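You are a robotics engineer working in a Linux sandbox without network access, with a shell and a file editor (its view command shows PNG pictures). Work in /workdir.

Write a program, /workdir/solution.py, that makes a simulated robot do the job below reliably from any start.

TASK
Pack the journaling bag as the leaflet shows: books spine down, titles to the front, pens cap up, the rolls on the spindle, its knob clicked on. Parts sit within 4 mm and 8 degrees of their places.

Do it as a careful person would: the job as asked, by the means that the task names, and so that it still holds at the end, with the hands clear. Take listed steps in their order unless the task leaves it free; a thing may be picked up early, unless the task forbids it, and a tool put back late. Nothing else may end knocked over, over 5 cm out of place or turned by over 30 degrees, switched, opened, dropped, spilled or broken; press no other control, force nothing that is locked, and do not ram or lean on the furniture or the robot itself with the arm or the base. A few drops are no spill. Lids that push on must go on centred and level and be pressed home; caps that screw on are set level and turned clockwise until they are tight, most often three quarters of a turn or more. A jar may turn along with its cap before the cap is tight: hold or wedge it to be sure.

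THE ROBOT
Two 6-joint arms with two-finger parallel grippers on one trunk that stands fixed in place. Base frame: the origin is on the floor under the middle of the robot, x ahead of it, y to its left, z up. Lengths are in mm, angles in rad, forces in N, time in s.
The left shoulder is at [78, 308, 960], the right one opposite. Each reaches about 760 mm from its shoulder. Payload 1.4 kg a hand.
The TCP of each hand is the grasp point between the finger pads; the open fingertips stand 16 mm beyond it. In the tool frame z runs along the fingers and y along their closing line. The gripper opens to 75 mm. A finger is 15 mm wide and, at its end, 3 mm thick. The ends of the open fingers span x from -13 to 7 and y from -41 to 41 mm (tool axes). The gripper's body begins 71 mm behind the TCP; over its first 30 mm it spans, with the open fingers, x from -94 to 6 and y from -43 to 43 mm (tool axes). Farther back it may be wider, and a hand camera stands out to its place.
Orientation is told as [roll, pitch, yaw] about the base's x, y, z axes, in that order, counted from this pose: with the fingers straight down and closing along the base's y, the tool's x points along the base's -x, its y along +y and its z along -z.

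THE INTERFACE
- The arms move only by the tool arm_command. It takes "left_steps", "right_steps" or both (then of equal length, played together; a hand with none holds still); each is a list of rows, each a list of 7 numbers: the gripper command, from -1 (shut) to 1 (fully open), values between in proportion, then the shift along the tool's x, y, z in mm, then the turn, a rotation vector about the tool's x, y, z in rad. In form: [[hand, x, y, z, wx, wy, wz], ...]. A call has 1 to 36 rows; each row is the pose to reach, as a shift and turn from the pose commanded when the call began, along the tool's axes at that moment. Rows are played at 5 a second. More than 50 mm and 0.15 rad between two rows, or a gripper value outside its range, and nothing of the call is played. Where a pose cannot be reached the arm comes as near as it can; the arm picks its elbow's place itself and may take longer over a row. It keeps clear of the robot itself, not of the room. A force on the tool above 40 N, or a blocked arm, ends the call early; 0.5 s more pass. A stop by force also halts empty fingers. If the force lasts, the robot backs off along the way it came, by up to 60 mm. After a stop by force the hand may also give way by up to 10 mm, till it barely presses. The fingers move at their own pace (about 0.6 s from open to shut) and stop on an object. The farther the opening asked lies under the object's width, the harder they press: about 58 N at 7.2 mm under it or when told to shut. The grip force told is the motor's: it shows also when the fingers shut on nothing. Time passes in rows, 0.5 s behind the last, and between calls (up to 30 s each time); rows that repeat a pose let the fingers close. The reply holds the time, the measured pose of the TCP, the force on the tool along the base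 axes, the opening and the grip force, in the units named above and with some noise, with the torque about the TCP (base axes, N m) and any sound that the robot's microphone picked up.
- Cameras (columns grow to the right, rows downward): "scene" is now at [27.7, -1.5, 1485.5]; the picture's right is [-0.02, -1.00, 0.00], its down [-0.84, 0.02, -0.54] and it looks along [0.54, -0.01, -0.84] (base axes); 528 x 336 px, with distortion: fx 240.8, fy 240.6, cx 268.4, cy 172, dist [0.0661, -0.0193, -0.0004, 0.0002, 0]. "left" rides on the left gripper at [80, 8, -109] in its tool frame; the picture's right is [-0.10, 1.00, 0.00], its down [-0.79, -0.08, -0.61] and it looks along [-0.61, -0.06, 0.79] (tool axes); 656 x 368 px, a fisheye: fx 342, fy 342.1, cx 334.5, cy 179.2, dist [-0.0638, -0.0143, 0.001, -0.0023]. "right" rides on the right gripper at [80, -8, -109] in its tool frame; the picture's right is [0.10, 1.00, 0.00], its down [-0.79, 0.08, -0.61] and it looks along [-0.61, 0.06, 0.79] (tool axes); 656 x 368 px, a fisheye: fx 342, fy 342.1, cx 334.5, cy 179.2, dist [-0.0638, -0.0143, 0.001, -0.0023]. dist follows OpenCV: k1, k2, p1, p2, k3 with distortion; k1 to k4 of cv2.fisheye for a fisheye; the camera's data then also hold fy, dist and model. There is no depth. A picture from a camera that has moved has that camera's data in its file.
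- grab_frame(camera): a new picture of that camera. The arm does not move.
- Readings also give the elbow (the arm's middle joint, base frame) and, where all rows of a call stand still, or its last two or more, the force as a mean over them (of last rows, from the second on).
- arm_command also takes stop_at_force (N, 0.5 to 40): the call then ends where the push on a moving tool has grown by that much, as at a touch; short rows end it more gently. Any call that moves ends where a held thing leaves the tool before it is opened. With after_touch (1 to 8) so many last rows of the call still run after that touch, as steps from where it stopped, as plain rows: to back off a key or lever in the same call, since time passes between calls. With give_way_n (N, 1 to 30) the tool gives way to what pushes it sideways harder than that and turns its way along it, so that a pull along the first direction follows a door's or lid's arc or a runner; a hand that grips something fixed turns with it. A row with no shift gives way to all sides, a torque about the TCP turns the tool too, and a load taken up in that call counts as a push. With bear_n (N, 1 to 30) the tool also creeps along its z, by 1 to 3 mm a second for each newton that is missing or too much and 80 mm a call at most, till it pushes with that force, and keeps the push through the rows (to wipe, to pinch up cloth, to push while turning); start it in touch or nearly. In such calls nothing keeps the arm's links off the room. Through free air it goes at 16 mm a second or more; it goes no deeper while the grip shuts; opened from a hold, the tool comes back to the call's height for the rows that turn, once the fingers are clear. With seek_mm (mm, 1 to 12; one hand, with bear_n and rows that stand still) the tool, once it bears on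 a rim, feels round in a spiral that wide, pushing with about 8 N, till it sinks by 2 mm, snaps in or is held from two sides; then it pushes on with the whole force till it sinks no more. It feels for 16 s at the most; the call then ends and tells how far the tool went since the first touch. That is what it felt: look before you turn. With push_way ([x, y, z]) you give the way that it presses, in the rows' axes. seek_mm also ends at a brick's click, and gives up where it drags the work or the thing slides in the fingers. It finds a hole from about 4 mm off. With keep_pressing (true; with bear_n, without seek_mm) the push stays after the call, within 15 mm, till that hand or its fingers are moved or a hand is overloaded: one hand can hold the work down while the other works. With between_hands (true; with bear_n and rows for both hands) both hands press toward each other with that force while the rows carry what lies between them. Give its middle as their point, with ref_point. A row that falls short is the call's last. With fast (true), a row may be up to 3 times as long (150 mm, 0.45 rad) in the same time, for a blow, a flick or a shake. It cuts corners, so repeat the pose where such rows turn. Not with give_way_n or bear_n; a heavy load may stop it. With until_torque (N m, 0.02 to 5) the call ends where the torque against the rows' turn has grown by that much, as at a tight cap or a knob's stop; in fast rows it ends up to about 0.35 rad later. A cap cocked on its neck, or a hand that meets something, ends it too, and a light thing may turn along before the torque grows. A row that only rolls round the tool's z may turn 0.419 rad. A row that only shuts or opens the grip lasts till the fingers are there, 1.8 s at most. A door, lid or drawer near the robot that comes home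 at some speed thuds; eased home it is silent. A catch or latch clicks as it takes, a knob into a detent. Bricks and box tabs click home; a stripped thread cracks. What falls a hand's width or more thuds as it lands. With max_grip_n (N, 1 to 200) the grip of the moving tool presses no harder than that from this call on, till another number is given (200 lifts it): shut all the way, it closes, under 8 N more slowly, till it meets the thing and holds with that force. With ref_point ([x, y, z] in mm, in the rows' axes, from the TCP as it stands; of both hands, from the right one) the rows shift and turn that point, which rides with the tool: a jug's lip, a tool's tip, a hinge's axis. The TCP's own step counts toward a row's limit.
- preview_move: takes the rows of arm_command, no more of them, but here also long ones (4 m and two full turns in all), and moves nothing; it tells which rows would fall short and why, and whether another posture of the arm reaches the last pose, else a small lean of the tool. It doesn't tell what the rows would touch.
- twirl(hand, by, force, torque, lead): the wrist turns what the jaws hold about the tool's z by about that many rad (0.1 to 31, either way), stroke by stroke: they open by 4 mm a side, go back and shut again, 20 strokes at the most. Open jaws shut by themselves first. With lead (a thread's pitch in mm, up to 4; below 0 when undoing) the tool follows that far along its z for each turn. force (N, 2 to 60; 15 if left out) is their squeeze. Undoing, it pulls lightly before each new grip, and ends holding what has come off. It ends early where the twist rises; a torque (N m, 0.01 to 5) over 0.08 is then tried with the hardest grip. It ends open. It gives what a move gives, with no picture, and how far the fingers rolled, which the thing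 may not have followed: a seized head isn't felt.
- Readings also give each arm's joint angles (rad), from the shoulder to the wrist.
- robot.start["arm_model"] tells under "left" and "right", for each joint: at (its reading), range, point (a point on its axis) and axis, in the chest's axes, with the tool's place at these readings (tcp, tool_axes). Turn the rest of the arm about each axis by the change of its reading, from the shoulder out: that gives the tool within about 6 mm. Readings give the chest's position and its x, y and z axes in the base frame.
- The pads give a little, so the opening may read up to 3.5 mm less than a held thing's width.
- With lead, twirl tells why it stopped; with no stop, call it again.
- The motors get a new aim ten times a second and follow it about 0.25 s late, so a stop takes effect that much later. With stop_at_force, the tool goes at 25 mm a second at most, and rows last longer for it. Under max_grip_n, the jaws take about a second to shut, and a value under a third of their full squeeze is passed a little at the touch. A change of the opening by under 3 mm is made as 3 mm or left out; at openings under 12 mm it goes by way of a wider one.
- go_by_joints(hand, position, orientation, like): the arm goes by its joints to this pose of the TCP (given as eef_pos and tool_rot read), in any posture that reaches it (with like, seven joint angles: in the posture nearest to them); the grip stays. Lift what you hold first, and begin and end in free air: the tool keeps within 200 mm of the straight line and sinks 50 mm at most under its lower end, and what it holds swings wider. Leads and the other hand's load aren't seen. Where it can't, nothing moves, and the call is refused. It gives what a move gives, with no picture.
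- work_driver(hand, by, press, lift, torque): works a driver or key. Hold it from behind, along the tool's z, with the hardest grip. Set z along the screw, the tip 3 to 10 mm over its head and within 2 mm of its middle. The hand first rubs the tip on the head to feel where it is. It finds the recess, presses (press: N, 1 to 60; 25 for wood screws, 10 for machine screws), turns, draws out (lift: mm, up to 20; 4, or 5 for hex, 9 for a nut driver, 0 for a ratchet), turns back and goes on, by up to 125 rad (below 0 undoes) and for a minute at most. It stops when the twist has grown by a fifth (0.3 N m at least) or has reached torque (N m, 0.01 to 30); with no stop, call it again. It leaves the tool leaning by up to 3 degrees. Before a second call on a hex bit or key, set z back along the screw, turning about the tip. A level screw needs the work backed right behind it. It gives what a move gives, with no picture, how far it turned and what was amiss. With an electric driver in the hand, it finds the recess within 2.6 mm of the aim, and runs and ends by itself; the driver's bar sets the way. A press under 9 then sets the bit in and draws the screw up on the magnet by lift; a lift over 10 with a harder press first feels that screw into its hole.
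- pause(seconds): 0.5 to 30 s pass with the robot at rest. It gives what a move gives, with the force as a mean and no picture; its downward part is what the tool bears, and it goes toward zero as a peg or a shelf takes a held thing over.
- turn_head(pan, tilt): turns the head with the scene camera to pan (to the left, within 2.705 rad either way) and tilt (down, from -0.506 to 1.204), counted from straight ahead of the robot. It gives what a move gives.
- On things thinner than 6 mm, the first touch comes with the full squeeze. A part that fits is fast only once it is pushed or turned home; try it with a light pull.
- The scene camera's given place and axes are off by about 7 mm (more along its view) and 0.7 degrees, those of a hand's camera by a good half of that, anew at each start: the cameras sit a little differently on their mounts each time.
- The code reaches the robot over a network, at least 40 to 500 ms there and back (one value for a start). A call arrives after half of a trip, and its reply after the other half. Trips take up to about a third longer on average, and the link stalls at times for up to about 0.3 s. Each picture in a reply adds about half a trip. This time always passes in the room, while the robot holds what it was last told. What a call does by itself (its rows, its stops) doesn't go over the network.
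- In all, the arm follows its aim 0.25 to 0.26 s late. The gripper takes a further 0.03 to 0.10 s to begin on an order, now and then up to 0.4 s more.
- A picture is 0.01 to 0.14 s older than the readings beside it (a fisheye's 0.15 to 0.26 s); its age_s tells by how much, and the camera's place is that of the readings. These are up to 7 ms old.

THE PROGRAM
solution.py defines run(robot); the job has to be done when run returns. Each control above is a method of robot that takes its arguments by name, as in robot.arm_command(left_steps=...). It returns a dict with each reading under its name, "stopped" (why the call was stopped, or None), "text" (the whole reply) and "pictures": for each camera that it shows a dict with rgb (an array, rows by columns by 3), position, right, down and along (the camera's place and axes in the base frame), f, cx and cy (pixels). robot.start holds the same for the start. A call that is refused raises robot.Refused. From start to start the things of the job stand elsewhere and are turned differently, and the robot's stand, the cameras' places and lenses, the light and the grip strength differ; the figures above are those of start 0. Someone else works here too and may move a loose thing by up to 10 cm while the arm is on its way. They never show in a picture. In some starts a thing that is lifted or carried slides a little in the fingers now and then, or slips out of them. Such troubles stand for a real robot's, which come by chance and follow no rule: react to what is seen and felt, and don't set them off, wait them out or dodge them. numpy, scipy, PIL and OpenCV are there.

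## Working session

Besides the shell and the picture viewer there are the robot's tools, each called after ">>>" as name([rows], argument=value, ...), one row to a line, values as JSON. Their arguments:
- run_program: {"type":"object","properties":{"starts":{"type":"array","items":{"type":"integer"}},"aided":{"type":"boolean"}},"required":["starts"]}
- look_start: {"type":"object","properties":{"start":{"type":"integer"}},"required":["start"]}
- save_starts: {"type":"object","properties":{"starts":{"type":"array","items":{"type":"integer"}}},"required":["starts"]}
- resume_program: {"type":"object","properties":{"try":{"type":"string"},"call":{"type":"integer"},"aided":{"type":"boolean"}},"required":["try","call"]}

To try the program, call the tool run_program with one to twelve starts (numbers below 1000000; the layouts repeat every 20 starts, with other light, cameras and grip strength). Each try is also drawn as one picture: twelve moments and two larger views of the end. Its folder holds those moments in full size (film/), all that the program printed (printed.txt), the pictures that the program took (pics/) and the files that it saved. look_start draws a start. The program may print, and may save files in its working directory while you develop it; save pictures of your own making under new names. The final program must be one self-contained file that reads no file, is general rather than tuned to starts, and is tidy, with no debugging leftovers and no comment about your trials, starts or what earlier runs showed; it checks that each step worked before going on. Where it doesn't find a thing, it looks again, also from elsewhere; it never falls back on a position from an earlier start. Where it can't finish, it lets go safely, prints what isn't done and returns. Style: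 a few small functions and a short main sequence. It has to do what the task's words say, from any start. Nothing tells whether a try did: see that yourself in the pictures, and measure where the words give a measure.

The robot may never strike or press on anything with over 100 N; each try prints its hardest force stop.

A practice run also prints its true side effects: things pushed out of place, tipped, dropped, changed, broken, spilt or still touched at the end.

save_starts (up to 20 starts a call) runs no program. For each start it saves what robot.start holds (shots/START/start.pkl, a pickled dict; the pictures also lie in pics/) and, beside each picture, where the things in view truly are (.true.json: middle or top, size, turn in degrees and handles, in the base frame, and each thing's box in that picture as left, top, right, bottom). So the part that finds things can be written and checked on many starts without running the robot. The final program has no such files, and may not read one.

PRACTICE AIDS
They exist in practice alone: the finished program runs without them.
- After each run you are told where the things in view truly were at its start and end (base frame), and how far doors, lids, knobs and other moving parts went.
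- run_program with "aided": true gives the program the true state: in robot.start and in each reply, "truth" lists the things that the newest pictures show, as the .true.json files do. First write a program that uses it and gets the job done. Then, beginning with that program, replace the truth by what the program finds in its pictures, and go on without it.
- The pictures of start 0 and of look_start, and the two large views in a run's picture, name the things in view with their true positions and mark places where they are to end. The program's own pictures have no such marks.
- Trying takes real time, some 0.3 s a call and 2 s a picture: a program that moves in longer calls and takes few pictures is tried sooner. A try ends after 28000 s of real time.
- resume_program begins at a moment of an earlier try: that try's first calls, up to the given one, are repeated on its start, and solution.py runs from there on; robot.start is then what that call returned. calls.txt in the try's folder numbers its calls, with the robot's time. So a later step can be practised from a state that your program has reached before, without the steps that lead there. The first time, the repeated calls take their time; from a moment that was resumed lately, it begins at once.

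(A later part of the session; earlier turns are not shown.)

View /workdir/runs/017_start44/film.png

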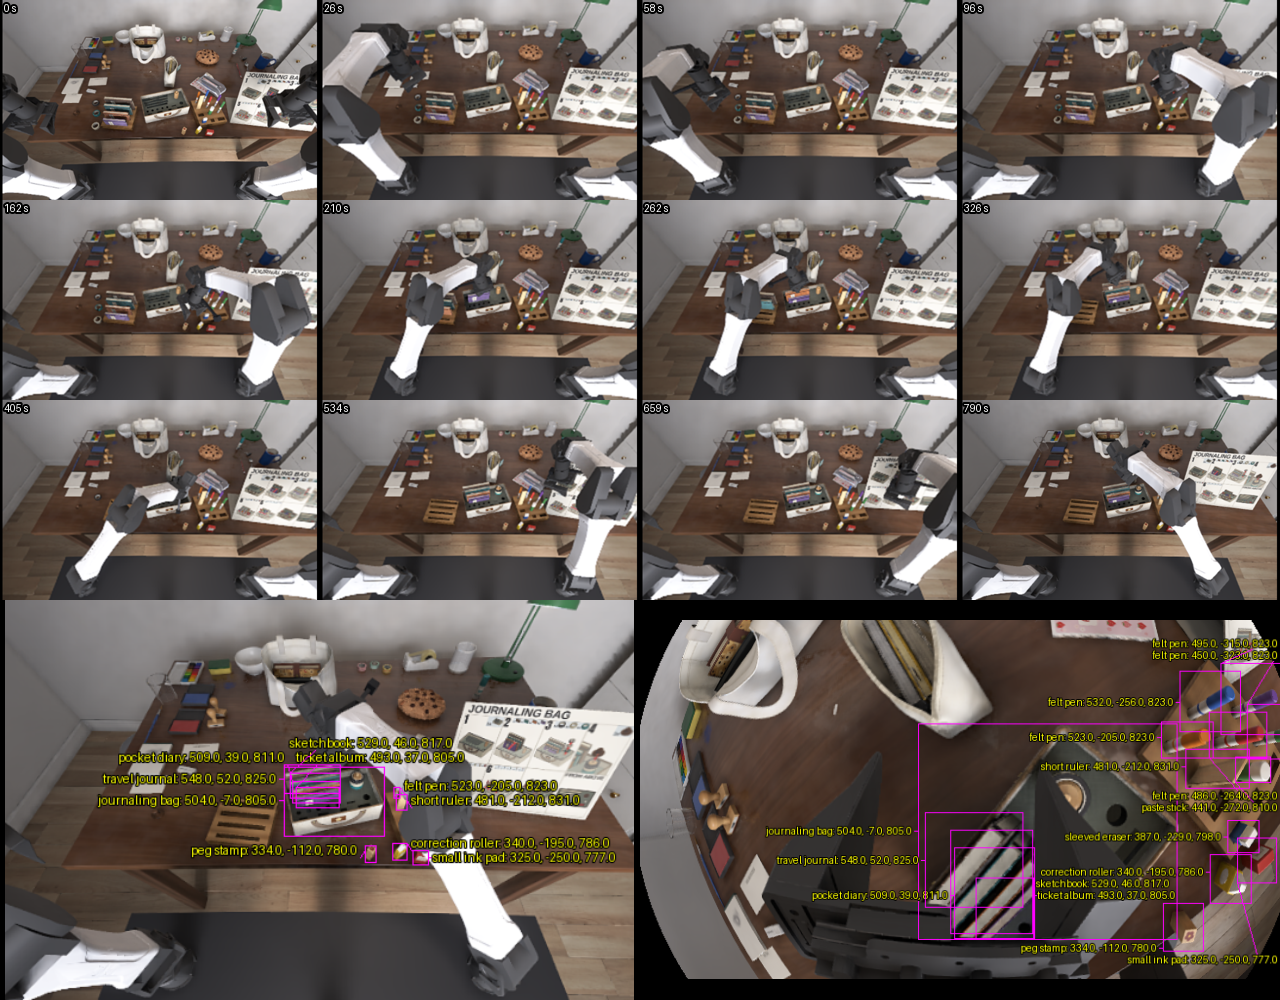

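```bash
cd /workdir; wc -l src/*.py; cat src/p1_geometry.py src/p2_solids.py src/p3_things.py
```

```text
  119 src/p1_geometry.py
  129 src/p2_solids.py
  125 src/p3_things.py
  152 src/p4_belief.py
  274 src/p5_vision.py
  123 src/p6_arms.py
  234 src/p7_paths.py
  262 src/p8_room.py
  294 src/p9_job.py
 1712 total
"""Pack the journaling bag as its leaflet shows.

Every thing is a small model of convex solids. The models' outlines are fitted to the camera
pictures, and one Kalman filter keeps the places of the things together with the errors of the
arms and cameras. Each part is looked at, gripped, measured in the hand, set into its place and
looked at again. Lengths are in mm, angles in rad; poses are 4 x 4 matrices.
"""
import contextlib
import functools
import itertools
from dataclasses import dataclass

import cv2
import numpy as np
from scipy import ndimage
from scipy.spatial import ConvexHull
from scipy.spatial.transform import Rotation

TABLE_Z = 750.0
DOWN = np.diag([-1.0, 1.0, -1.0, 1.0])      # the tool's axes with the fingers straight down
inverse = np.linalg.inv


# ---------------------------------------------------------------- poses and kinematics

def shift(x=0.0, y=0.0, z=0.0):
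    x, y, z = np.broadcast_arrays(x, y, z)
    pose = np.tile(np.eye(4), x.shape + (1, 1))
    pose[..., :3, 3] = np.stack([x, y, z], -1)
    return pose


def spin(axis, angle):
    """The turn about the x (0), y (1) or z (2) axis."""
    angle = np.asarray(angle, float)
    pose = np.tile(np.eye(4), angle.shape + (1, 1))
    i, j = (axis + 1) % 3, (axis + 2) % 3
    pose[..., i, i] = pose[..., j, j] = np.cos(angle)
    pose[..., j, i], pose[..., i, j] = np.sin(angle), -np.sin(angle)
    return pose


def pose_of(step):
    """The pose for a shift and a rotation vector, six numbers."""
    step = np.asarray(step, float)
    pose = shift(step[..., 0], step[..., 1], step[..., 2])
    pose[..., :3, :3] = Rotation.from_rotvec(step[..., 3:]).as_matrix()
    return pose


def step_of(pose):
    return np.concatenate([pose[..., :3, 3], Rotation.from_matrix(pose[..., :3, :3]).as_rotvec()], -1)


def apply(pose, points):
    return np.asarray(points, float) @ np.swapaxes(pose[..., :3, :3], -1, -2) + pose[..., None, :3, 3]


def skew(v):
    return np.cross(np.eye(3), np.asarray(v)[..., None, :])


def adjoint(pose):
    """Carries a small step in the pose's own frame over into the frame it is given in."""
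    turn = pose[:3, :3]
    return np.block([[turn, skew(pose[:3, 3]) @ turn], [np.zeros((3, 3)), turn]])


def unit(v):
    return v / (np.linalg.norm(v, axis=-1, keepdims=True) + 1e-12)


def heading(pose):
    return np.arctan2(pose[..., 1, 0], pose[..., 0, 0])


def on_table(x, y, yaw):
    return shift(x, y, TABLE_Z) @ spin(2, yaw)


SHOULDER, UPPER_ARM, FOREARM, WRIST = 20.0, 264.0, (245.0, 60.0), 74.0
WRIST_IN_TOOL = np.array([-44.0, 0.0, -166.3])


def arm_base(side):
    return shift(60.0, -300.0 * side, 960.0)


def link_frames(side, q):
    """Shoulder, elbow, wrist and tool frames for six joint angles; side is 1 for the right arm."""
    q = np.moveaxis(np.asarray(q, float), -1, 0)
    shoulder = arm_base(side) @ spin(2, side * q[0]) @ shift(SHOULDER) @ spin(1, q[1])
    elbow = shoulder @ shift(z=UPPER_ARM) @ spin(1, q[2] - np.pi / 2)
    wrist = elbow @ shift(FOREARM[0], 0, FOREARM[1]) @ spin(1, q[3] - np.pi / 2)
    tool = (wrist @ shift(z=-WRIST) @ spin(0, side * (np.pi / 2 - q[4])) @ spin(2, -side * q[5])
            @ DOWN @ shift(*-WRIST_IN_TOOL))
    return shoulder, elbow, wrist, tool


def forward(side, q):
    return link_frames(side, q)[-1]


def backward(side, tool):
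    """The joint angles, elbow up, for a tool pose; the elbow is straight where it is out of reach."""
    tool = inverse(arm_base(side)) @ tool
    wrist = apply(tool, [WRIST_IN_TOOL])[..., 0, :]
    azimuth = np.arctan2(wrist[..., 1], wrist[..., 0])
    turn = spin(2, -azimuth) @ tool @ DOWN
    pitch = np.arctan2(turn[..., 0, 2], turn[..., 2, 2])
    out = np.hypot(wrist[..., 0], wrist[..., 1]) - SHOULDER + WRIST * np.sin(pitch)
    up = wrist[..., 2] + WRIST * np.cos(pitch)
    fore = np.hypot(*FOREARM)
    bend = np.arccos(np.clip((out ** 2 + up ** 2 - UPPER_ARM ** 2 - fore ** 2) / (2 * UPPER_ARM * fore), -1, 1))
    shoulder = np.arctan2(out, up) - np.arctan2(fore * np.sin(bend), UPPER_ARM + fore * np.cos(bend))
    elbow = bend + np.arctan2(FOREARM[1], FOREARM[0])
    return np.stack([side * azimuth, shoulder, elbow, pitch - shoulder - elbow + np.pi,
                     np.pi / 2 + side * np.arcsin(np.clip(turn[..., 1, 2], -1, 1)),
                     -side * np.arctan2(turn[..., 1, 0], turn[..., 1, 1])], -1)


# ---------------------------------------------------------------- solids and shapes

FAR = 3000.0


def box(length, width, low, high, x=0.0, y=0.0):
    return np.array(list(itertools.product((x - length / 2, x + length / 2), (y - width / 2, y + width / 2),
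                                           (low, high))))


def drum(diameter, low, high, x=0.0, y=0.0):
    angle = np.linspace(0, 2 * np.pi, 24, endpoint=False)
    ring = np.c_[np.cos(angle), np.sin(angle)] * diameter * 0.503 + (x, y)
    return np.vstack([np.c_[ring, np.full(24, z)] for z in (low, high)])


def hull(*corner_sets):
    return np.vstack(corner_sets)


class Solid:
    """A convex body of one colour, less the convex holes that are cut out of it."""

    def __init__(self, corners, colour, *holes):
        self.colour, self.holes = np.array(colour, float), holes
        body = ConvexHull(corners)
        self.corners, self.triangles = body.points[body.vertices], body.points[body.simplices]
        self.low, self.high, self.round = corners.min(0), corners.max(0), len(self.corners) > 24
        self.centre = (self.low + self.high) / 2
        self.radius = np.linalg.norm(corners - self.centre, axis=1).max()
        self.planes, face = np.unique(body.equations.round(5) + 0.0, axis=0, return_inverse=True)
        face = face.ravel()
        i, k = np.nonzero(face[:, None] < face[body.neighbors])
        start, end = self.triangles[i, (k + 1) % 3], self.triangles[i, (k + 2) % 3]
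        counts = np.ceil(np.linalg.norm(end - start, axis=1) / 1.5).astype(int)
        edge = np.repeat(np.arange(len(i)), counts)
        share = np.concatenate([(np.arange(n) + 0.5) / n for n in counts])[:, None]
        run = (end - start)[edge]
        sides = self.planes[face[i], :3], self.planes[face[body.neighbors[i, k]], :3]
        # Each row: a point on an edge, the piece of edge it stands for, the normals of the two faces.
        self.edges = np.stack([start[edge] + share * run, run / counts[edge, None], sides[0][edge], sides[1][edge]], 1)

    def span(self, eye, rays):
        """Where rays enter and leave the body, and the normals of the faces there."""
        slope = rays @ self.planes[:, :3].T + 1e-12
        reach = -(self.planes @ np.append(eye, 1)) / slope
        enter, leave = np.where(slope < 0, reach, 0), np.where(slope > 0, reach, np.inf)
        return enter.max(1), leave.min(1), self.planes[enter.argmax(1), :3], self.planes[leave.argmin(1), :3]

    def cast(self, eye, rays):
        """Distance, colour and normal of what the rays hit."""
        depth, leave, normal, _ = self.span(eye, rays)
        colour = np.tile(self.colour, (len(rays), 1))
        for hole in self.holes:
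            near = np.flatnonzero(toward(hole, eye, rays))
            first, last, _, wall = hole.span(eye, rays[near])
            inside = (first <= depth[near]) & (depth[near] < last)
            near = near[inside]
            depth[near], colour[near], normal[near] = last[inside], hole.colour, -wall[inside]
        return np.where(depth < leave, depth, np.inf), colour, normal

    def moved(self, pose):
        return Solid(apply(pose, self.corners), self.colour, *[hole.moved(pose) for hole in self.holes])

    def outside(self, points):
        """How far points lie outside the body; less than zero within it."""
        return (points @ self.planes[:, :3].T + self.planes[:, 3]).max(1)

    def skin(self, gap):
        """Points all over the surface, about `gap` apart."""
        points = []
        for a, b, c in self.triangles:
            n = int(np.linalg.norm([a - b, b - c, c - a], axis=1).max() / gap * 1.5) + 1
            i, j = np.triu_indices(n + 1)
            points.append(a + np.outer(i, b - a) / n + np.outer(n - j, c - a) / n)
        points = np.vstack(points)
        points = points[np.unique((points / gap).round(), axis=0, return_index=True)[1]]
        for hole in self.holes:
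            points = points[hole.outside(points) > 0]
        return points


def toward(body, eye, rays):
    """Which rays pass through the sphere round a solid or shape."""
    offset = body.centre - eye
    room = offset @ offset - body.radius ** 2
    return rays @ offset > (np.sqrt(room) if room > 0 else -np.inf)


class Shape:
    """A set of solids in one frame."""

    def __init__(self, *solids):
        self.solids = solids
        corners = np.vstack([solid.corners for solid in solids])
        self.low, self.high, self.round = corners.min(0), corners.max(0), all(solid.round for solid in solids)
        self.centre = (self.low + self.high) / 2
        self.radius = np.linalg.norm(corners - self.centre, axis=1).max()
        mouths = [hole.edges[hole.edges[:, 0, 2] > hole.corners[:, 2].max() - 1e-3] for solid in solids for hole in solid.holes]
        self.edges = np.vstack([solid.edges for solid in solids] + mouths)
        self.mouth = np.arange(len(self.edges)) >= len(self.edges) - sum(map(len, mouths))

    def skin(self):
        return np.vstack([solid.skin(2.5) for solid in self.solids])

    def contours(self, eye):
        """The edges that may show from a place: the solids' outlines and the mouths of their holes."""
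        facing = np.einsum('nij,nj->ni', self.edges[:, 2:], eye - self.edges[:, 0]) > 0
        return self.edges[(facing[:, 0] != facing[:, 1]) | self.mouth, :2]


def cast(scene, eye, rays):
    """Distance and colour of what rays hit first: the table, or one of the scene's shapes at their poses."""
    depth = np.minimum((TABLE_Z - 2 - eye[2]) / np.minimum(rays[:, 2], -1e-6), FAR)
    colour = np.tile(TABLE_COLOUR, (len(rays), 1))
    for shape, pose in scene:
        own_eye, own_rays = (eye - pose[:3, 3]) @ pose[:3, :3], rays @ pose[:3, :3]
        passing = np.flatnonzero(toward(shape, own_eye, own_rays))
        for solid in shape.solids if len(passing) else ():
            near = passing[toward(solid, own_eye, own_rays[passing])]
            if len(near):
                distance, paint, normal = solid.cast(own_eye, own_rays[near])
                hit = distance < depth[near]
                light = 0.58 + 0.42 * np.maximum(normal[hit] @ pose[2, :3], 0)
                depth[near[hit]], colour[near[hit]] = distance[hit], paint[hit] * light[:, None]
    return depth, colour


# ---------------------------------------------------------------- what the things look like

TABLE_COLOUR = np.array([98.0, 78.0, 67.0])
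WHITE, CREAM, WOOD, LEATHER = (238, 234, 230), (228, 218, 200), (160, 118, 76), (142, 118, 94)
FELT, CANVAS, SHADE, STEEL = (98, 102, 96), (210, 202, 192), (42, 42, 40), (76, 78, 84)
DECK_Z, RIM_Z, RACK_Z, BLOCK_Z = 55.0, 83.3, 28.0, 36.0      # heights; the deck is the top of the bag's insert
SPINDLE = (85.0, 32.0)
# Cuts through a finger: z, x of its far edge, y of its inner and outer face.
FINGER = [(16, -6, 0.3, 3.3), (-9, -25, 0.3, 7.4), (-50, -64, 3.6, 24), (-63, -64, 4.6, 24)]

# name: length, thickness, height, colour, y of its slot in the bag, y of its slot in the rack
BOOKS = {'ticket album': (125, 10, 80, (140, 105, 165), -0.8, -57), 'pocket diary': (140, 12, 92, (205, 115, 65), 16.7, -19),
         'sketchbook': (148, 14, 105, (45, 120, 120), 36.0, 19), 'travel journal': (160, 16, 120, (100, 75, 65), 57.3, 57)}
ROLLS = {'teal roll': (60, 125, 128), 'cream roll': (204, 196, 178), 'black roll': (62, 60, 61)}
# name: colour, place in the block; in the bag they stand in this order from the left
PENS = {'red pen': ((185, 62, 58), (0, 23)), 'orange pen': ((198, 112, 50), (-52, 69)), 'green pen': ((85, 145, 88), (52, -23)),
        'blue pen': ((58, 92, 168), (0, 69)), 'purple pen': ((118, 77, 155), (52, 23))}
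# The bag's holes. name: x, y, depth, and the diameter or the length and width
HOLES = {**{name: (-45, book[4], 40, book[0] + 3, book[1] + 2) for name, book in BOOKS.items()},
         'eraser': (-99.8, -53.8, 22, 24, 13.8), 'correction roller': (-40, -53.8, 22, 31.8, 17.8),
         'peg stamp': (22, -53.8, 22, 19.7, 19.7), 'ink pad': (85.8, -53.8, 22, 37.8, 18.7),
         'paste stick': (101.8, -20.9, 35, 21.3), 'ruler': (52, -27.9, 45, 27.5, 5.1),
         **{name: (-110 + 30 * i, -27.9, 45, 13.5) for i, name in enumerate(PENS)}}


def bag_shape():
    holes = [Solid((drum if len(size) == 1 else box)(*size, DECK_Z - depth, DECK_Z + 0.01, x, y), SHADE)
             for x, y, depth, *size in HOLES.values()]
    rim = [apply(shift(x, y, RIM_Z) @ spin(axis, np.pi / 2), drum(5.2, -half, half))
           for x, y, axis, half in ((0, -72.5, 1, 132), (0, 72.5, 1, 132), (-132.5, 0, 0, 72), (132.5, 0, 0, 72))]
    return Shape(Solid(box(266, 146.4, 0, RIM_Z), CANVAS, Solid(box(261.2, 141, 3, RIM_Z + 0.01), CANVAS)),
                 Solid(box(261.2, 141, 3, DECK_Z), FELT, *holes), *[Solid(rod, LEATHER) for rod in rim],
                 Solid(hull(drum(27.6, DECK_Z, 98.3, *SPINDLE), drum(22.5, 98.3, 101, *SPINDLE)), (210, 165, 118)),
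                 Solid(hull(drum(7.8, 101, 109.5, *SPINDLE), drum(5.5, 109.5, 111, *SPINDLE)), (210, 165, 118)),
                 Solid(box(44, 0.6, 40, 66, 0, -73.5), (125, 62, 32)))


def rack_shape():
    slots = [Solid(box(length + 4, width + 3, 6, RACK_Z + 0.01, 0, y), (50, 38, 25)) for length, width, _, _, _, y in BOOKS.values()]
    return Shape(Solid(box(180, 150, 0, RACK_Z), WOOD, *slots))


def block_shape():
    pockets = [drum(14.7, 6, BLOCK_Z + 0.01, *at) for _, at in PENS.values()] + [drum(22.3, 18, BLOCK_Z + 0.01, 0, -23)]
    pockets += [box(length, width, 18, BLOCK_Z + 0.01, x, y) for length, width, x, y in (
        (28, 6, -52, 23), (24, 14, -52, -69), (32, 18, -52, -23), (20, 20, 0, -69), (38, 19, 52, -69))]
    return Shape(Solid(box(160, 175, 0, BLOCK_Z), WOOD, *[Solid(pocket, (70, 55, 40)) for pocket in pockets]))


def book_shape(length, width, height, colour):
    covers = [Solid(box(length, 1, 0, height, 0, side * (width - 1.6) / 2), colour) for side in (-1, 1)]
    pages = [Solid(box(length - 4.5, width - 2.6, low, high), CREAM) for low, high in ((2, height - 3.3), (height - 3.3, height - 3))]
    return Shape(*covers, *pages, Solid(box(length, width - 2.6, 0, 2), colour),
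                 Solid(box(length + 0.4, width, height - 16, height - 11), (55, 52, 50)),
                 Solid(box(22, 0.3, height * 0.2, height * 0.76, -length * 0.22, 0.3 - width / 2), CREAM))


def roll_shape(colour):
    core = colour if sum(colour) > 400 else (190, 182, 170)
    return Shape(Solid(drum(41.2, 0, 14.7), colour, Solid(drum(33, -0.01, 14.71), core)),
                 Solid(drum(33, 0, 14.7), core, Solid(drum(30, -0.01, 14.71), (170, 162, 156))))


def pen_shape(colour):
    return Shape(Solid(drum(12, 0, 88), WHITE), Solid(drum(12.2, 61, 67), colour),
                 Solid(hull(drum(12.7, 88, 133), drum(9.5, 133, 135)), colour))


@functools.lru_cache(maxsize=8)
def gripper_shape(side, opening):
    """The fingers and the palm in the tool's axes; side is 1 for the right hand."""
    solids = [Solid(box(100, 100, -101, -70, -44), STEEL), Solid(box(86, 59, -70, -63, -37, -side * (opening / 2 - 5.5)), STEEL)]
    for way in (-1, 1):
        cuts = [[(x, way * (y + opening / 2), z) for x in (6, far) for y in faces] for z, far, *faces in FINGER]
        solids += [Solid(hull(lower, upper), STEEL) for lower, upper in zip(cuts, cuts[1:])]
    return Shape(*solids)


def part_shapes():
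    shapes = {name: book_shape(*book[:4]) for name, book in BOOKS.items()}
    shapes.update({name: roll_shape(colour) for name, colour in ROLLS.items()})
    shapes.update({name: pen_shape(colour) for name, (colour, _) in PENS.items()})
    return shapes | {
        'knob': Shape(Solid(drum(36, 0, 3.2), (110, 87, 75)), Solid(drum(36, 3.2, 3.5), (98, 80, 69)), Solid(drum(15.6, 3.5, 20.5), (115, 89, 72)),
                      Solid(hull(drum(15.6, 20.5, 20.6), drum(13.6, 21.9, 22)), (142, 113, 97))),
        'paste stick': Shape(Solid(drum(20, 0, 12.4), WHITE), Solid(drum(19.2, 12.4, 60.2), (88, 128, 66)),
                             Solid(hull(drum(19.7, 60.2, 84), drum(18, 84, 85)), WHITE)),
        'eraser': Shape(Solid(box(21.6, 11.6, 0, 42), (58, 78, 130)), Solid(box(20.4, 10.8, 42, 60), WHITE)),
        'correction roller': Shape(Solid(box(29, 15, 0, 51), (185, 145, 40)),
                                   Solid(hull(box(25, 11.5, 51, 52), box(8, 11.5, 71, 72)), WHITE)),
        'peg stamp': Shape(Solid(box(18, 18, 0, 59.5), (175, 135, 95)), Solid(box(18, 18, 59.5, 60), (230, 195, 155)),
                           Solid(drum(12, 60, 60.6), (165, 85, 65))),
        'ink pad': Shape(Solid(box(35.4, 16.4, 0, 54), (180, 56, 50)), Solid(box(26, 16.8, 23, 46), WHITE)),
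        'ruler': Shape(Solid(box(25.6, 3.6, 0, 150), (255, 245, 200)))}


@dataclass
class Place:
    """Where a part goes in a carrier, how deep it goes in there, and in how many turns it looks the same."""
    carrier: str
    pose: np.ndarray
    depth: float
    turns: int


@functools.cache
def leaflet():
    """The parts' places, in the order of the leaflet's steps."""
    alike = dict.fromkeys([*PENS, 'paste stick'], 24) | {'correction roller': 2, 'ink pad': 2, 'peg stamp': 4}
    sunk = [(name, Place('bag', shift(x, y, DECK_Z - depth), depth, alike.get(name, 1))) for name, (x, y, depth, *_) in HOLES.items()]
    stacked = [(name, Place('bag', shift(*SPINDLE, DECK_Z + 15 * i), 45 - 15 * i, 24)) for i, name in enumerate(ROLLS)]
    return dict(sunk[:len(BOOKS)] + stacked + [('knob', Place('bag', shift(*SPINDLE, 101), 10, 24))] + sunk[len(BOOKS):])


@functools.cache
def homes():
    """Where the parts that come in the rack or the block stand in it."""
    spots = {name: ('rack', 0, book[5], RACK_Z, 22) for name, book in BOOKS.items()}
    spots |= {name: ('block', *at, BLOCK_Z, 30) for name, (_, at) in PENS.items()}
    spots |= {'ruler': ('block', -52, 23, BLOCK_Z, 30), 'paste stick': ('block', 0, -23, BLOCK_Z, 18),
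              'eraser': ('block', -52, -69, BLOCK_Z, 18)}
    return {name: Place(carrier, shift(x, y, top - depth), depth, leaflet()[name].turns)
            for name, (carrier, x, y, top, depth) in spots.items()}
```

```bash
cd /workdir; cat src/p4_belief.py src/p5_vision.py
```

```text
# ---------------------------------------------------------------- what is known, and how well

def sigmas(along, up, tip, turn):
    """Standard deviations of a pose: sideways, upward, tipping and turning."""
    return np.array([along, along, up, tip, tip, turn], float)


def covariance(spread):
    """A spread is a row of standard deviations, or a matrix whose columns are such steps."""
    root = np.diag(spread) if np.ndim(spread) == 1 else spread
    return root @ root.T


class Belief:
    """A Kalman filter over the errors of all nodes: arms, cameras and things."""

    def __init__(self):
        self.cov, self.nodes = np.zeros((0, 0)), []

    def enrol(self, node, spread):
        count = len(self.cov)
        self.cov = np.pad(self.cov, (0, len(spread)))
        self.nodes.append(node)
        slots = np.arange(count, count + len(spread))
        self.fade(slots, spread)
        return slots

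    def fade(self, slots, spread, keep=0.0):
        """Keep only a share of what is known of some numbers."""
        self.cov[slots] *= keep
        self.cov[:, slots] *= keep
        self.loosen(slots, np.sqrt(1 - keep ** 2) * np.asarray(spread))

    def loosen(self, slots, spread):
        self.cov[np.ix_(slots, slots)] += covariance(spread)

    def spread_of(self, slope):
        return slope @ self.cov @ slope.T

    def fuse(self, slope, info, pull, final=True):
        """Take in a measurement of `slope @ errors`, given as information matrix and vector.
        One that isn't final only moves the estimates."""
        link = self.cov @ slope.T
        gain = link @ inverse(np.eye(len(info)) + info @ slope @ link)
        if final:
            self.cov -= gain @ info @ link.T
            self.cov = (self.cov + self.cov.T) / 2
        for node in self.nodes:
            node.absorb(gain[node.slots] @ pull)


class Node:
    """A frame with an uncertain pose on its carrier, or in the room where it has none."""

    def __init__(self, belief, local, spread, carrier=None):
        self.belief, self.local, self.carrier = belief, local, carrier
        self.slots = belief.enrol(self, spread)

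    @property
    def pose(self):
        return self.local if self.carrier is None else self.carrier.pose @ self.local

    def slope(self):
        """How the pose, in its own axes, depends on the belief's errors."""
        slope = np.zeros((6, len(self.belief.cov)))
        slope[:, self.slots] = np.eye(6)
        return slope if self.carrier is None else slope + adjoint(inverse(self.local)) @ self.carrier.slope()

    def slope_from(self, other):
        return self.slope() - adjoint(inverse(self.pose) @ other.pose) @ other.slope()

    def absorb(self, step):
        self.local = self.local @ pose_of(step)

    def put(self, local, spread, carrier=None):
        self.local, self.carrier = local, carrier
        self.belief.fade(self.slots, spread)

    def loosen(self, spread):
        self.belief.loosen(self.slots, spread)


class Thing(Node):
    """A node with a shape; its origin lies under its middle, with x along its length and y to its back."""

    def __init__(self, belief, name, shape):
        super().__init__(belief, np.eye(4), np.zeros(6))
        self.name, self.shape, self.found = name, shape, False
        self.rest = None        # its carrier and its pose there when it was picked up

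    def put(self, local, spread, carrier=None):
        super().put(local, spread, carrier)
        self.found = True


class ArmModel:
    """Where a tool truly is for its joint readings. The unknowns are joint offsets, the base's
    place, sag under gravity, play in the first joint and a small rest that changes along the way."""
    WANDER = np.array([0.5, 0.5, 0.5, 0.003, 0.003, 0.003])
    SPREAD = np.r_[[0.035] * 6, 4, 4, 4, 0.02, 0.02, 0.01, [0.015] * 4, 0.002, WANDER]

    def __init__(self, belief, side):
        self.belief, self.side = belief, side
        self.errors = np.zeros(len(self.SPREAD))
        self.errors[16] = -0.0027
        self.slots = belief.enrol(self, self.SPREAD)
        self.joints, self.swing, self.pose = None, 0.0, None

    def true_pose(self, joints, errors=None):
        errors = self.errors if errors is None else errors
        shoulder, elbow, wrist, tool = link_frames(self.side, joints)
        hand = apply(tool, [(-44, 0, -100)])[..., 0, :]
        outward = spin(2, self.side * joints[..., 0])[..., :3, :2]
        out = [np.einsum('...i,...ij->...j', p - arm_base(self.side)[:3, 3], outward)
               for p in (elbow[..., :3, 3], wrist[..., :3, 3], hand)]
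        levers = np.stack([out[0][..., 0] + out[2][..., 0], out[2][..., 0] - out[0][..., 0],
                           out[2][..., 0] - out[1][..., 0], out[2][..., 1]], -1) / (700, 400, 200, 200)
        bent = joints + errors[..., :6]
        bent[..., 1:5] += levers * errors[..., 12:16]
        bent[..., 0] += self.swing * errors[..., 16]
        base = arm_base(self.side)
        return base @ pose_of(errors[..., 6:12]) @ inverse(base) @ forward(self.side, bent) @ pose_of(errors[..., 17:])

    def joints_for(self, pose):
        """The joint readings at which the tool truly has this pose."""
        aim = pose
        for _ in range(4):
            joints = backward(self.side, aim)
            aim = forward(self.side, joints) @ inverse(self.true_pose(joints)) @ pose
        return backward(self.side, aim)

    def read(self, reading):
        joints = backward(self.side, reading)
        if self.joints is not None:
            way = np.linalg.norm(step_of(inverse(forward(self.side, self.joints)) @ reading) * (1, 1, 1, 200, 200, 200))
            keep = np.exp(-max(way - 0.3, 0) / 150)
            self.errors[17:] *= keep
            self.belief.fade(self.slots[17:], self.WANDER, keep)
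            self.swing = np.clip(self.swing + (joints[0] - self.joints[0]) / 0.0027, -1, 1)
        self.joints, self.pose = joints, self.true_pose(joints)

    def slope(self):
        nudges = np.diag(self.SPREAD * 1e-3)
        slope = np.zeros((6, len(self.belief.cov)))
        slope[:, self.slots] = step_of(inverse(self.pose) @ self.true_pose(self.joints, self.errors + nudges)).T / nudges.diagonal()
        return slope

    def absorb(self, step):
        self.errors += step
        self.pose = self.true_pose(self.joints)


# ---------------------------------------------------------------- fitting outlines to pictures

TONE_AXES = np.array([[0.3, 1.8, 0.9], [0.5, -1.8, 0.9], [0.2, 0.0, -1.8]], np.float32)
MODEL_ERROR = np.diag(np.square([0.12, 0.12, 0.25, 0.002, 0.002, 0.001]))
RANDOM = np.random.default_rng(0)


def tone(rgb):
    """Brightness and two colour differences; their contrasts don't depend on exposure or colour cast."""
    return np.log(np.asarray(rgb, np.float32) + 12) @ TONE_AXES


def grid(*ticks):
    return np.stack(np.meshgrid(*ticks), -1).reshape(-1, len(ticks))


def lookup(image, pixels, method=cv2.INTER_LINEAR):
    pixels = pixels.astype(np.float32)
    rows = pixels.reshape(-1, pixels.shape[-2], 2)
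    values = [cv2.remap(image, rows[i:i + 30000], None, method, borderMode=cv2.BORDER_REPLICATE)
              for i in range(0, len(rows), 30000)]
    return np.concatenate(values).reshape(pixels.shape[:-1] + image.shape[2:])


def given_pose(picture):
    pose = shift(*picture['position'])
    pose[:3, :3] = Rotation.from_matrix(np.c_[picture['right'], picture['down'], picture['along']]).as_matrix()
    return pose


@functools.lru_cache(maxsize=5)
def layers_of(view):
    """A view's colours and tones with the grain smoothed out, and its tones smoothed more."""
    rgb = cv2.GaussianBlur(np.asarray(view.picture['rgb'], np.float32), (0, 0), 0.6)
    return rgb, tone(rgb), cv2.GaussianBlur(tone(view.picture['rgb']), (0, 0), 1.1)


class View:
    """A picture with the pose it was taken from, and the shapes and poses of the hands in it."""
    COARSE = np.array([164, 92])        # the size of its depth map

    def __init__(self, picture, pose, hands):
        self.picture, self.pose, self.hands = picture, pose, hands
        self.lens, self.fisheye = np.array(picture['dist'], float), picture['model'] == 'fisheye'
        self.focal, self.middle = np.array([picture['f'], picture['fy']]), np.array([picture['cx'], picture['cy']])
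        self.size, self.depths = np.array(picture['rgb'].shape[1::-1]), None
        self.shown, self.missed = [], []        # the things that it bears out, and those that it doesn't

    def project(self, points):
        """The pixels of points given in the camera's axes."""
        across, k = np.linalg.norm(points[..., :2], axis=-1, keepdims=True) + 1e-9, self.lens
        angle = np.arctan2(across, points[..., 2:])
        if self.fisheye:
            radius = angle * np.polyval([k[3], k[2], k[1], k[0], 1], np.minimum(angle, 1.2) ** 2)
        else:
            radius = np.tan(np.minimum(angle, 1.2))
            radius = radius * np.polyval([k[4], k[1], k[0], 1], np.minimum(radius, 1.8) ** 2)
        return points[..., :2] / across * radius * self.focal + self.middle

    def rays(self, pixels):
        """The directions in the room that pixels look along."""
        angles = np.linspace(0, 1.05, 50)
        radii = (self.project(np.c_[np.sin(angles), 0 * angles, np.cos(angles)]) - self.middle)[:, 0] / self.focal[0]
        offsets = (pixels - self.middle) / self.focal
        angle = np.interp(np.linalg.norm(offsets, axis=1), radii, angles)[:, None]
        return np.c_[unit(offsets) * np.sin(angle), np.cos(angle)] @ self.pose[:3, :3].T

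    def screen(self, scene):
        """Work out how far the view reaches at and round each pixel before a hand or a shape of the scene is in the way."""
        pixels = (grid(*map(np.arange, self.COARSE)) + 0.5) * self.size / self.COARSE - 0.5
        depth, colour = cast(self.hands + scene, self.pose[:3, 3], self.rays(pixels))
        depth = np.where((colour == TABLE_COLOUR).all(1), FAR, depth) * self.shows(pixels, 2)
        self.depths = cv2.erode(depth.reshape(self.COARSE[::-1]).astype(np.float32), np.ones((3, 3)), borderValue=0)

    def depth_at(self, pixels):
        return lookup(self.depths, (pixels + 0.5) * np.float32(self.COARSE / self.size) - 0.5, cv2.INTER_NEAREST)

    def sharpness(self, points):
        """From 0 to 1: how well the view shows some points of the room."""
        points = apply(inverse(self.pose), points)
        distance, pixels = np.linalg.norm(points, axis=-1), self.project(points)
        return (self.depth_at(pixels) > distance - 10) * self.shows(pixels) * np.minimum(1, 330 / distance) ** 4

    def shows(self, pixels, border=3):
        inside = ((pixels > border) & (pixels < self.size - 1 - border)).all(-1)
        return inside & (np.linalg.norm((pixels - self.middle) / self.focal, axis=-1) < (0.93 if self.fisheye else 2))


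def dot(a, b):
    return np.einsum('...i,...i', a, b)


def agreement(inner, outer, own, expected):
    """From 0 to 1: how much the tones on both sides of an edge show the contrast expected there,
    or the thing's own tone against some other background, or at least some contrast."""
    seen, due = inner - outer, dot(expected, expected)
    power = dot(seen, seen)
    contrast = np.exp(-(power + due - 2 * dot(seen, expected)) / (0.15 + 0.9 * due))
    leeway = 1 / (np.float32([0.7, 0.1, 0.1]) + np.float32([0, 0.25, 0.25]) * dot(own[..., 1:], own[..., 1:])[..., None])
    colour = np.exp(-dot((inner - own) ** 2, leeway)) - np.exp(-dot((outer - own) ** 2, leeway))
    like = np.maximum(np.maximum(contrast, 0.8 * colour), 0.45 * power / (power + 0.05))
    return like * power / (power + 0.003 + 0.03 * np.minimum(due, 1))


class Outline:
    """The edges that a shape should show in a view, with the contrast expected across each."""

    def __init__(self, view, shape, pose, scene, most=500):
        self.view, self.seen_as = view, inverse(view.pose) @ pose
        eye = inverse(self.seen_as)[:3, 3]
        points, runs = np.swapaxes(shape.contours(eye), 0, 1)
        pixels = self.project(points)
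        along = self.project(points + runs) - pixels
        length = np.linalg.norm(along, axis=1) * view.shows(pixels)
        gap = max(2.5, length.sum() / most / 2)
        picked = np.diff(np.floor(np.cumsum(length) / gap), prepend=0) > 0
        points, runs, pixels, along = points[picked], runs[picked], pixels[picked], along[picked]
        normals = unit(along[:, ::-1] * (1, -1))
        aside = unit(np.cross(points - eye, runs))
        aside *= 1.5 / (((self.project(points + aside) - pixels) * normals).sum(1, keepdims=True) + 1e-9)
        sights = apply(pose, np.vstack([points, points + aside, points - aside])) - view.pose[:3, 3]
        depth, colour = cast([(shape, pose), *view.hands, *scene], view.pose[:3, 3], unit(sights))
        depth, tones = depth.reshape(3, -1), tone(colour).reshape(3, -1, 3)
        inward = np.where(depth[1] < depth[2], 1, -1).astype(np.float32)[:, None]
        own, expected = np.where(inward > 0, tones[1], tones[2]), (tones[1] - tones[2]) * inward
        distance, normals = np.linalg.norm(points - eye, axis=1), normals * inward
        strength = np.linalg.norm(expected, axis=1)
        kept = (depth[0] > distance - 1) & (depth.min(0) > distance - 40) & (strength > 0.08)
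        self.points, self.pixels, self.normals, self.expected = points[kept], pixels[kept], normals[kept], expected[kept]
        self.own, self.distance, self.weights = own[kept], distance[kept], np.tanh(strength[kept] / 0.4) * gap / 2.5
        self.length = self.weights.sum() * 2.5
        lens = np.stack([self.project(self.points + 0.1 * axis) - self.pixels for axis in np.eye(3)], -1) / 0.1
        self.slopes = np.concatenate([lens, -lens @ skew(self.points)], -1)     # pixels per step of the pose

    def project(self, points):
        return self.view.project(apply(self.seen_as, points))

    def moved(self, steps):
        return self.pixels.astype(np.float32) + np.tensordot(steps, self.slopes, (1, 2)).astype(np.float32)

    def rate(self, steps):
        """How well the picture bears out each edge after each of some steps of the pose."""
        pixels, aside = self.moved(steps), 1.7 * self.normals.astype(np.float32)
        _, _, soft = layers_of(self.view)
        return agreement(lookup(soft, pixels + aside), lookup(soft, pixels - aside), self.own, self.expected)

    def match(self, step, reach):
        """How far the picture's edges lie from the outline after a step, and how like it they are."""
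        along = np.arange(-reach - 1.5, reach + 1.6, 0.5)
        strips = self.moved(step[None])[0, :, None] + self.normals[:, None] * along[:, None]
        rgb, tones = [lookup(layer, strips) for layer in layers_of(self.view)[:2]]
        like = agreement(tones[:, 6:], tones[:, :-6], self.own[:, None], self.expected[:, None])
        rise = np.linalg.norm(rgb[:, 2:] - rgb[:, :-2], axis=-1)
        before, peak, after = rise[:, 1:-3], rise[:, 2:-2], rise[:, 3:-1]
        like = like * ((peak >= before) & (peak > after))
        best = np.arange(len(like)), (like * np.sqrt(peak) * np.exp(-(along[3:-3] / reach) ** 2)).argmax(1)
        fraction = (before - after)[best] / np.minimum((before + after - 2 * peak)[best], -1e-6)
        return along[3:-3][best[1]] + 0.25 * np.clip(fraction, -1, 1), like[best]


def align(view, shape, pose, spread, scene):
    """The step of the pose, within its covariance, after which the outline fits best."""
    values, vectors = np.linalg.eigh(spread)
    root, best = vectors * np.sqrt(np.maximum(values, 0)), np.zeros(6)
    for scale in (1.4, 0.5, 0.2, 0.08):
        outline = Outline(view, shape, pose @ pose_of(root @ best), scene, most=200)
        if len(outline.weights) < 8:
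            break
        effect = np.einsum('nij,ni->nj', outline.slopes, outline.normals) @ root * scale
        pixels = np.linalg.svd(effect, compute_uv=False) / np.sqrt(len(effect))
        if pixels[0] < 0.6:
            break
        tries = RANDOM.normal(size=(int(min(60 * np.prod(1 + pixels), 6000)), 6)) * scale
        tries[0] = 0
        fit = outline.rate(tries @ root.T) @ outline.weights / outline.weights.sum()
        best = best + tries[(fit - 0.003 * np.square(best + tries).sum(1)).argmax()]
    return root @ best


@dataclass
class Fit:
    """An outline's fit: the step to the pose seen, what the picture tells of that step, the share
    of the outline that was found, and the outline's length in pixels."""
    step: np.ndarray
    info: np.ndarray
    pull: np.ndarray
    quality: float
    length: float


def fit_outline(view, shape, pose, spread, scene):
    start = align(view, shape, pose, spread, scene)
    outline = Outline(view, shape, pose @ pose_of(start), scene)
    if len(outline.weights) < 8:
        return Fit(start, np.zeros((6, 6)), np.zeros(6), 0.0, 0.0)
    effect, step = np.einsum('nij,ni->nj', outline.slopes, outline.normals), np.zeros(6)
    for reach in (3.0, 2.0, 1.5, 1.5):
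        offsets, like = outline.match(step, reach)
        offsets = offsets + effect @ step
        for _ in range(3):
            miss = offsets - effect @ step
            weights = like / (1 + (miss / (0.3 * reach)) ** 2) / 0.6 ** 2
            info = effect.T * weights @ effect
            pull = effect.T * weights @ offsets + info @ start
            step = spread @ np.linalg.solve(np.eye(6) + info @ spread, pull) - start
    leeway = 0.8 + np.square(0.3 * view.focal[0] / outline.distance)
    quality = like * np.exp(-miss ** 2 / leeway) @ outline.weights / outline.weights.sum()
    damping = inverse(np.eye(6) + info @ MODEL_ERROR)
    return Fit(start + step, damping @ info, damping @ pull, quality, outline.length)


class Patch:
    """How a shape and the table round it should look in a view."""

    def __init__(self, view, shape, pose):
        self.view, eye = view, view.pose[:3, 3]
        corners = view.project(apply(inverse(view.pose) @ pose, hull(*[solid.corners for solid in shape.solids])))
        rim = cv2.convexHull(corners.astype(np.float32))
        border = 0.2 * np.sqrt(cv2.contourArea(rim)) + 1
        self.gap = border / 2.5
        pixels = grid(*[np.arange(low - border, high + border, self.gap) for low, high in zip(corners.min(0), corners.max(0))])
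        rays = view.rays(pixels[[cv2.pointPolygonTest(rim, pixel, True) > -border for pixel in pixels.tolist()]])
        self.distance, colour = cast([(shape, pose)], eye, rays)
        self.points, self.tones = apply(inverse(view.pose), eye + rays * self.distance[:, None]), tone(colour)

    def seek(self, reach, fineness):
        """The shift along the table, up to `reach` either way, after which the picture is most like
        the patch; that likeness, up to 1; and the share of the patch that is in sight."""
        view = self.view
        pixels = view.project(self.points)
        slopes = np.stack([view.project(self.points + way) - pixels for way in view.pose[:2, :3]])
        count = 2 * reach * np.linalg.norm(slopes[:, 0], axis=1).max() * fineness / self.gap
        shifts = grid(*[np.linspace(-reach, reach, int(count) + 2)] * 2)
        pixels = pixels.astype(np.float32) + np.tensordot(shifts.astype(np.float32), slopes.astype(np.float32), 1)
        weights = (view.depth_at(pixels) > self.distance - 10).astype(np.float32)
        seen, count = lookup(layers_of(view)[2], pixels) * weights[..., None], weights.sum(1) + 1e-3
        own, other = weights @ self.tones, seen.sum(1)
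        shared = seen.reshape(len(seen), -1) @ self.tones.ravel() - dot(own, other) / count
        power = weights @ dot(self.tones, self.tones) + dot(seen, seen).sum(1) - (dot(own, own) + dot(other, other)) / count
        like, share = 2 * shared / (power + 1e-3 * count + 1e-3), count / len(self.tones)
        best = (like * np.minimum(share, 0.8)).argmax()
        return shift(*shifts[best]), like[best], share[best]


def search(view, shape, region, stances, cell, within):
    """The best pose of a shape on the table for each of its stances and each cell of a region (x from, to,
    y from, to) that lies within some distance of the camera, as a list of score and pose."""
    found = []
    for middle in grid(*[np.arange(low + cell / 2, high + cell / 2, cell) for low, high in (region[:2], region[2:])]):
        sight = apply(inverse(view.pose), [(*middle, TABLE_Z)])
        distance = np.linalg.norm(sight)
        if distance < within and view.shows(view.project(sight), -0.3 * cell * view.focal[0] / distance)[0]:
            for pose in on_table(*middle, 0) @ stances:
                move, like, share = Patch(view, shape, pose).seek(cell / 2, 1)
                found.append((like * min(share, 0.8), move @ pose))
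    return found


def appraise(views, shape, pose, scene):
    """From 0 to 1: how well the best of some views bear out a shape near a pose on the table; and the pose seen."""
    samples = apply(pose, shape.skin[::len(shape.skin) // 30 + 1])
    weights = np.array([view.sharpness(samples).mean() for view in views])
    total, weight, poses = 0.0, 0.1, [(0.0, pose)]
    for i in np.argsort(-weights)[:min(4, np.count_nonzero(weights))]:
        seen = Patch(views[i], shape, pose).seek(10, 2)[0] @ pose
        upright = adjoint(inverse(seen) @ shift(*seen[:3, 3])) * sigmas(2, 1, 0.005, 0.25)
        fit = fit_outline(views[i], shape, seen, covariance(upright), scene)
        seen = seen @ pose_of(fit.step)
        score = (2 * fit.quality + Patch(views[i], shape, seen).seek(1, 2)[1]) / 3
        total, weight = total + weights[i] * score, weight + weights[i]
        poses.append((weights[i] * score ** 3, seen))
    return total / weight, max(poses, key=lambda entry: entry[0])[1]
```

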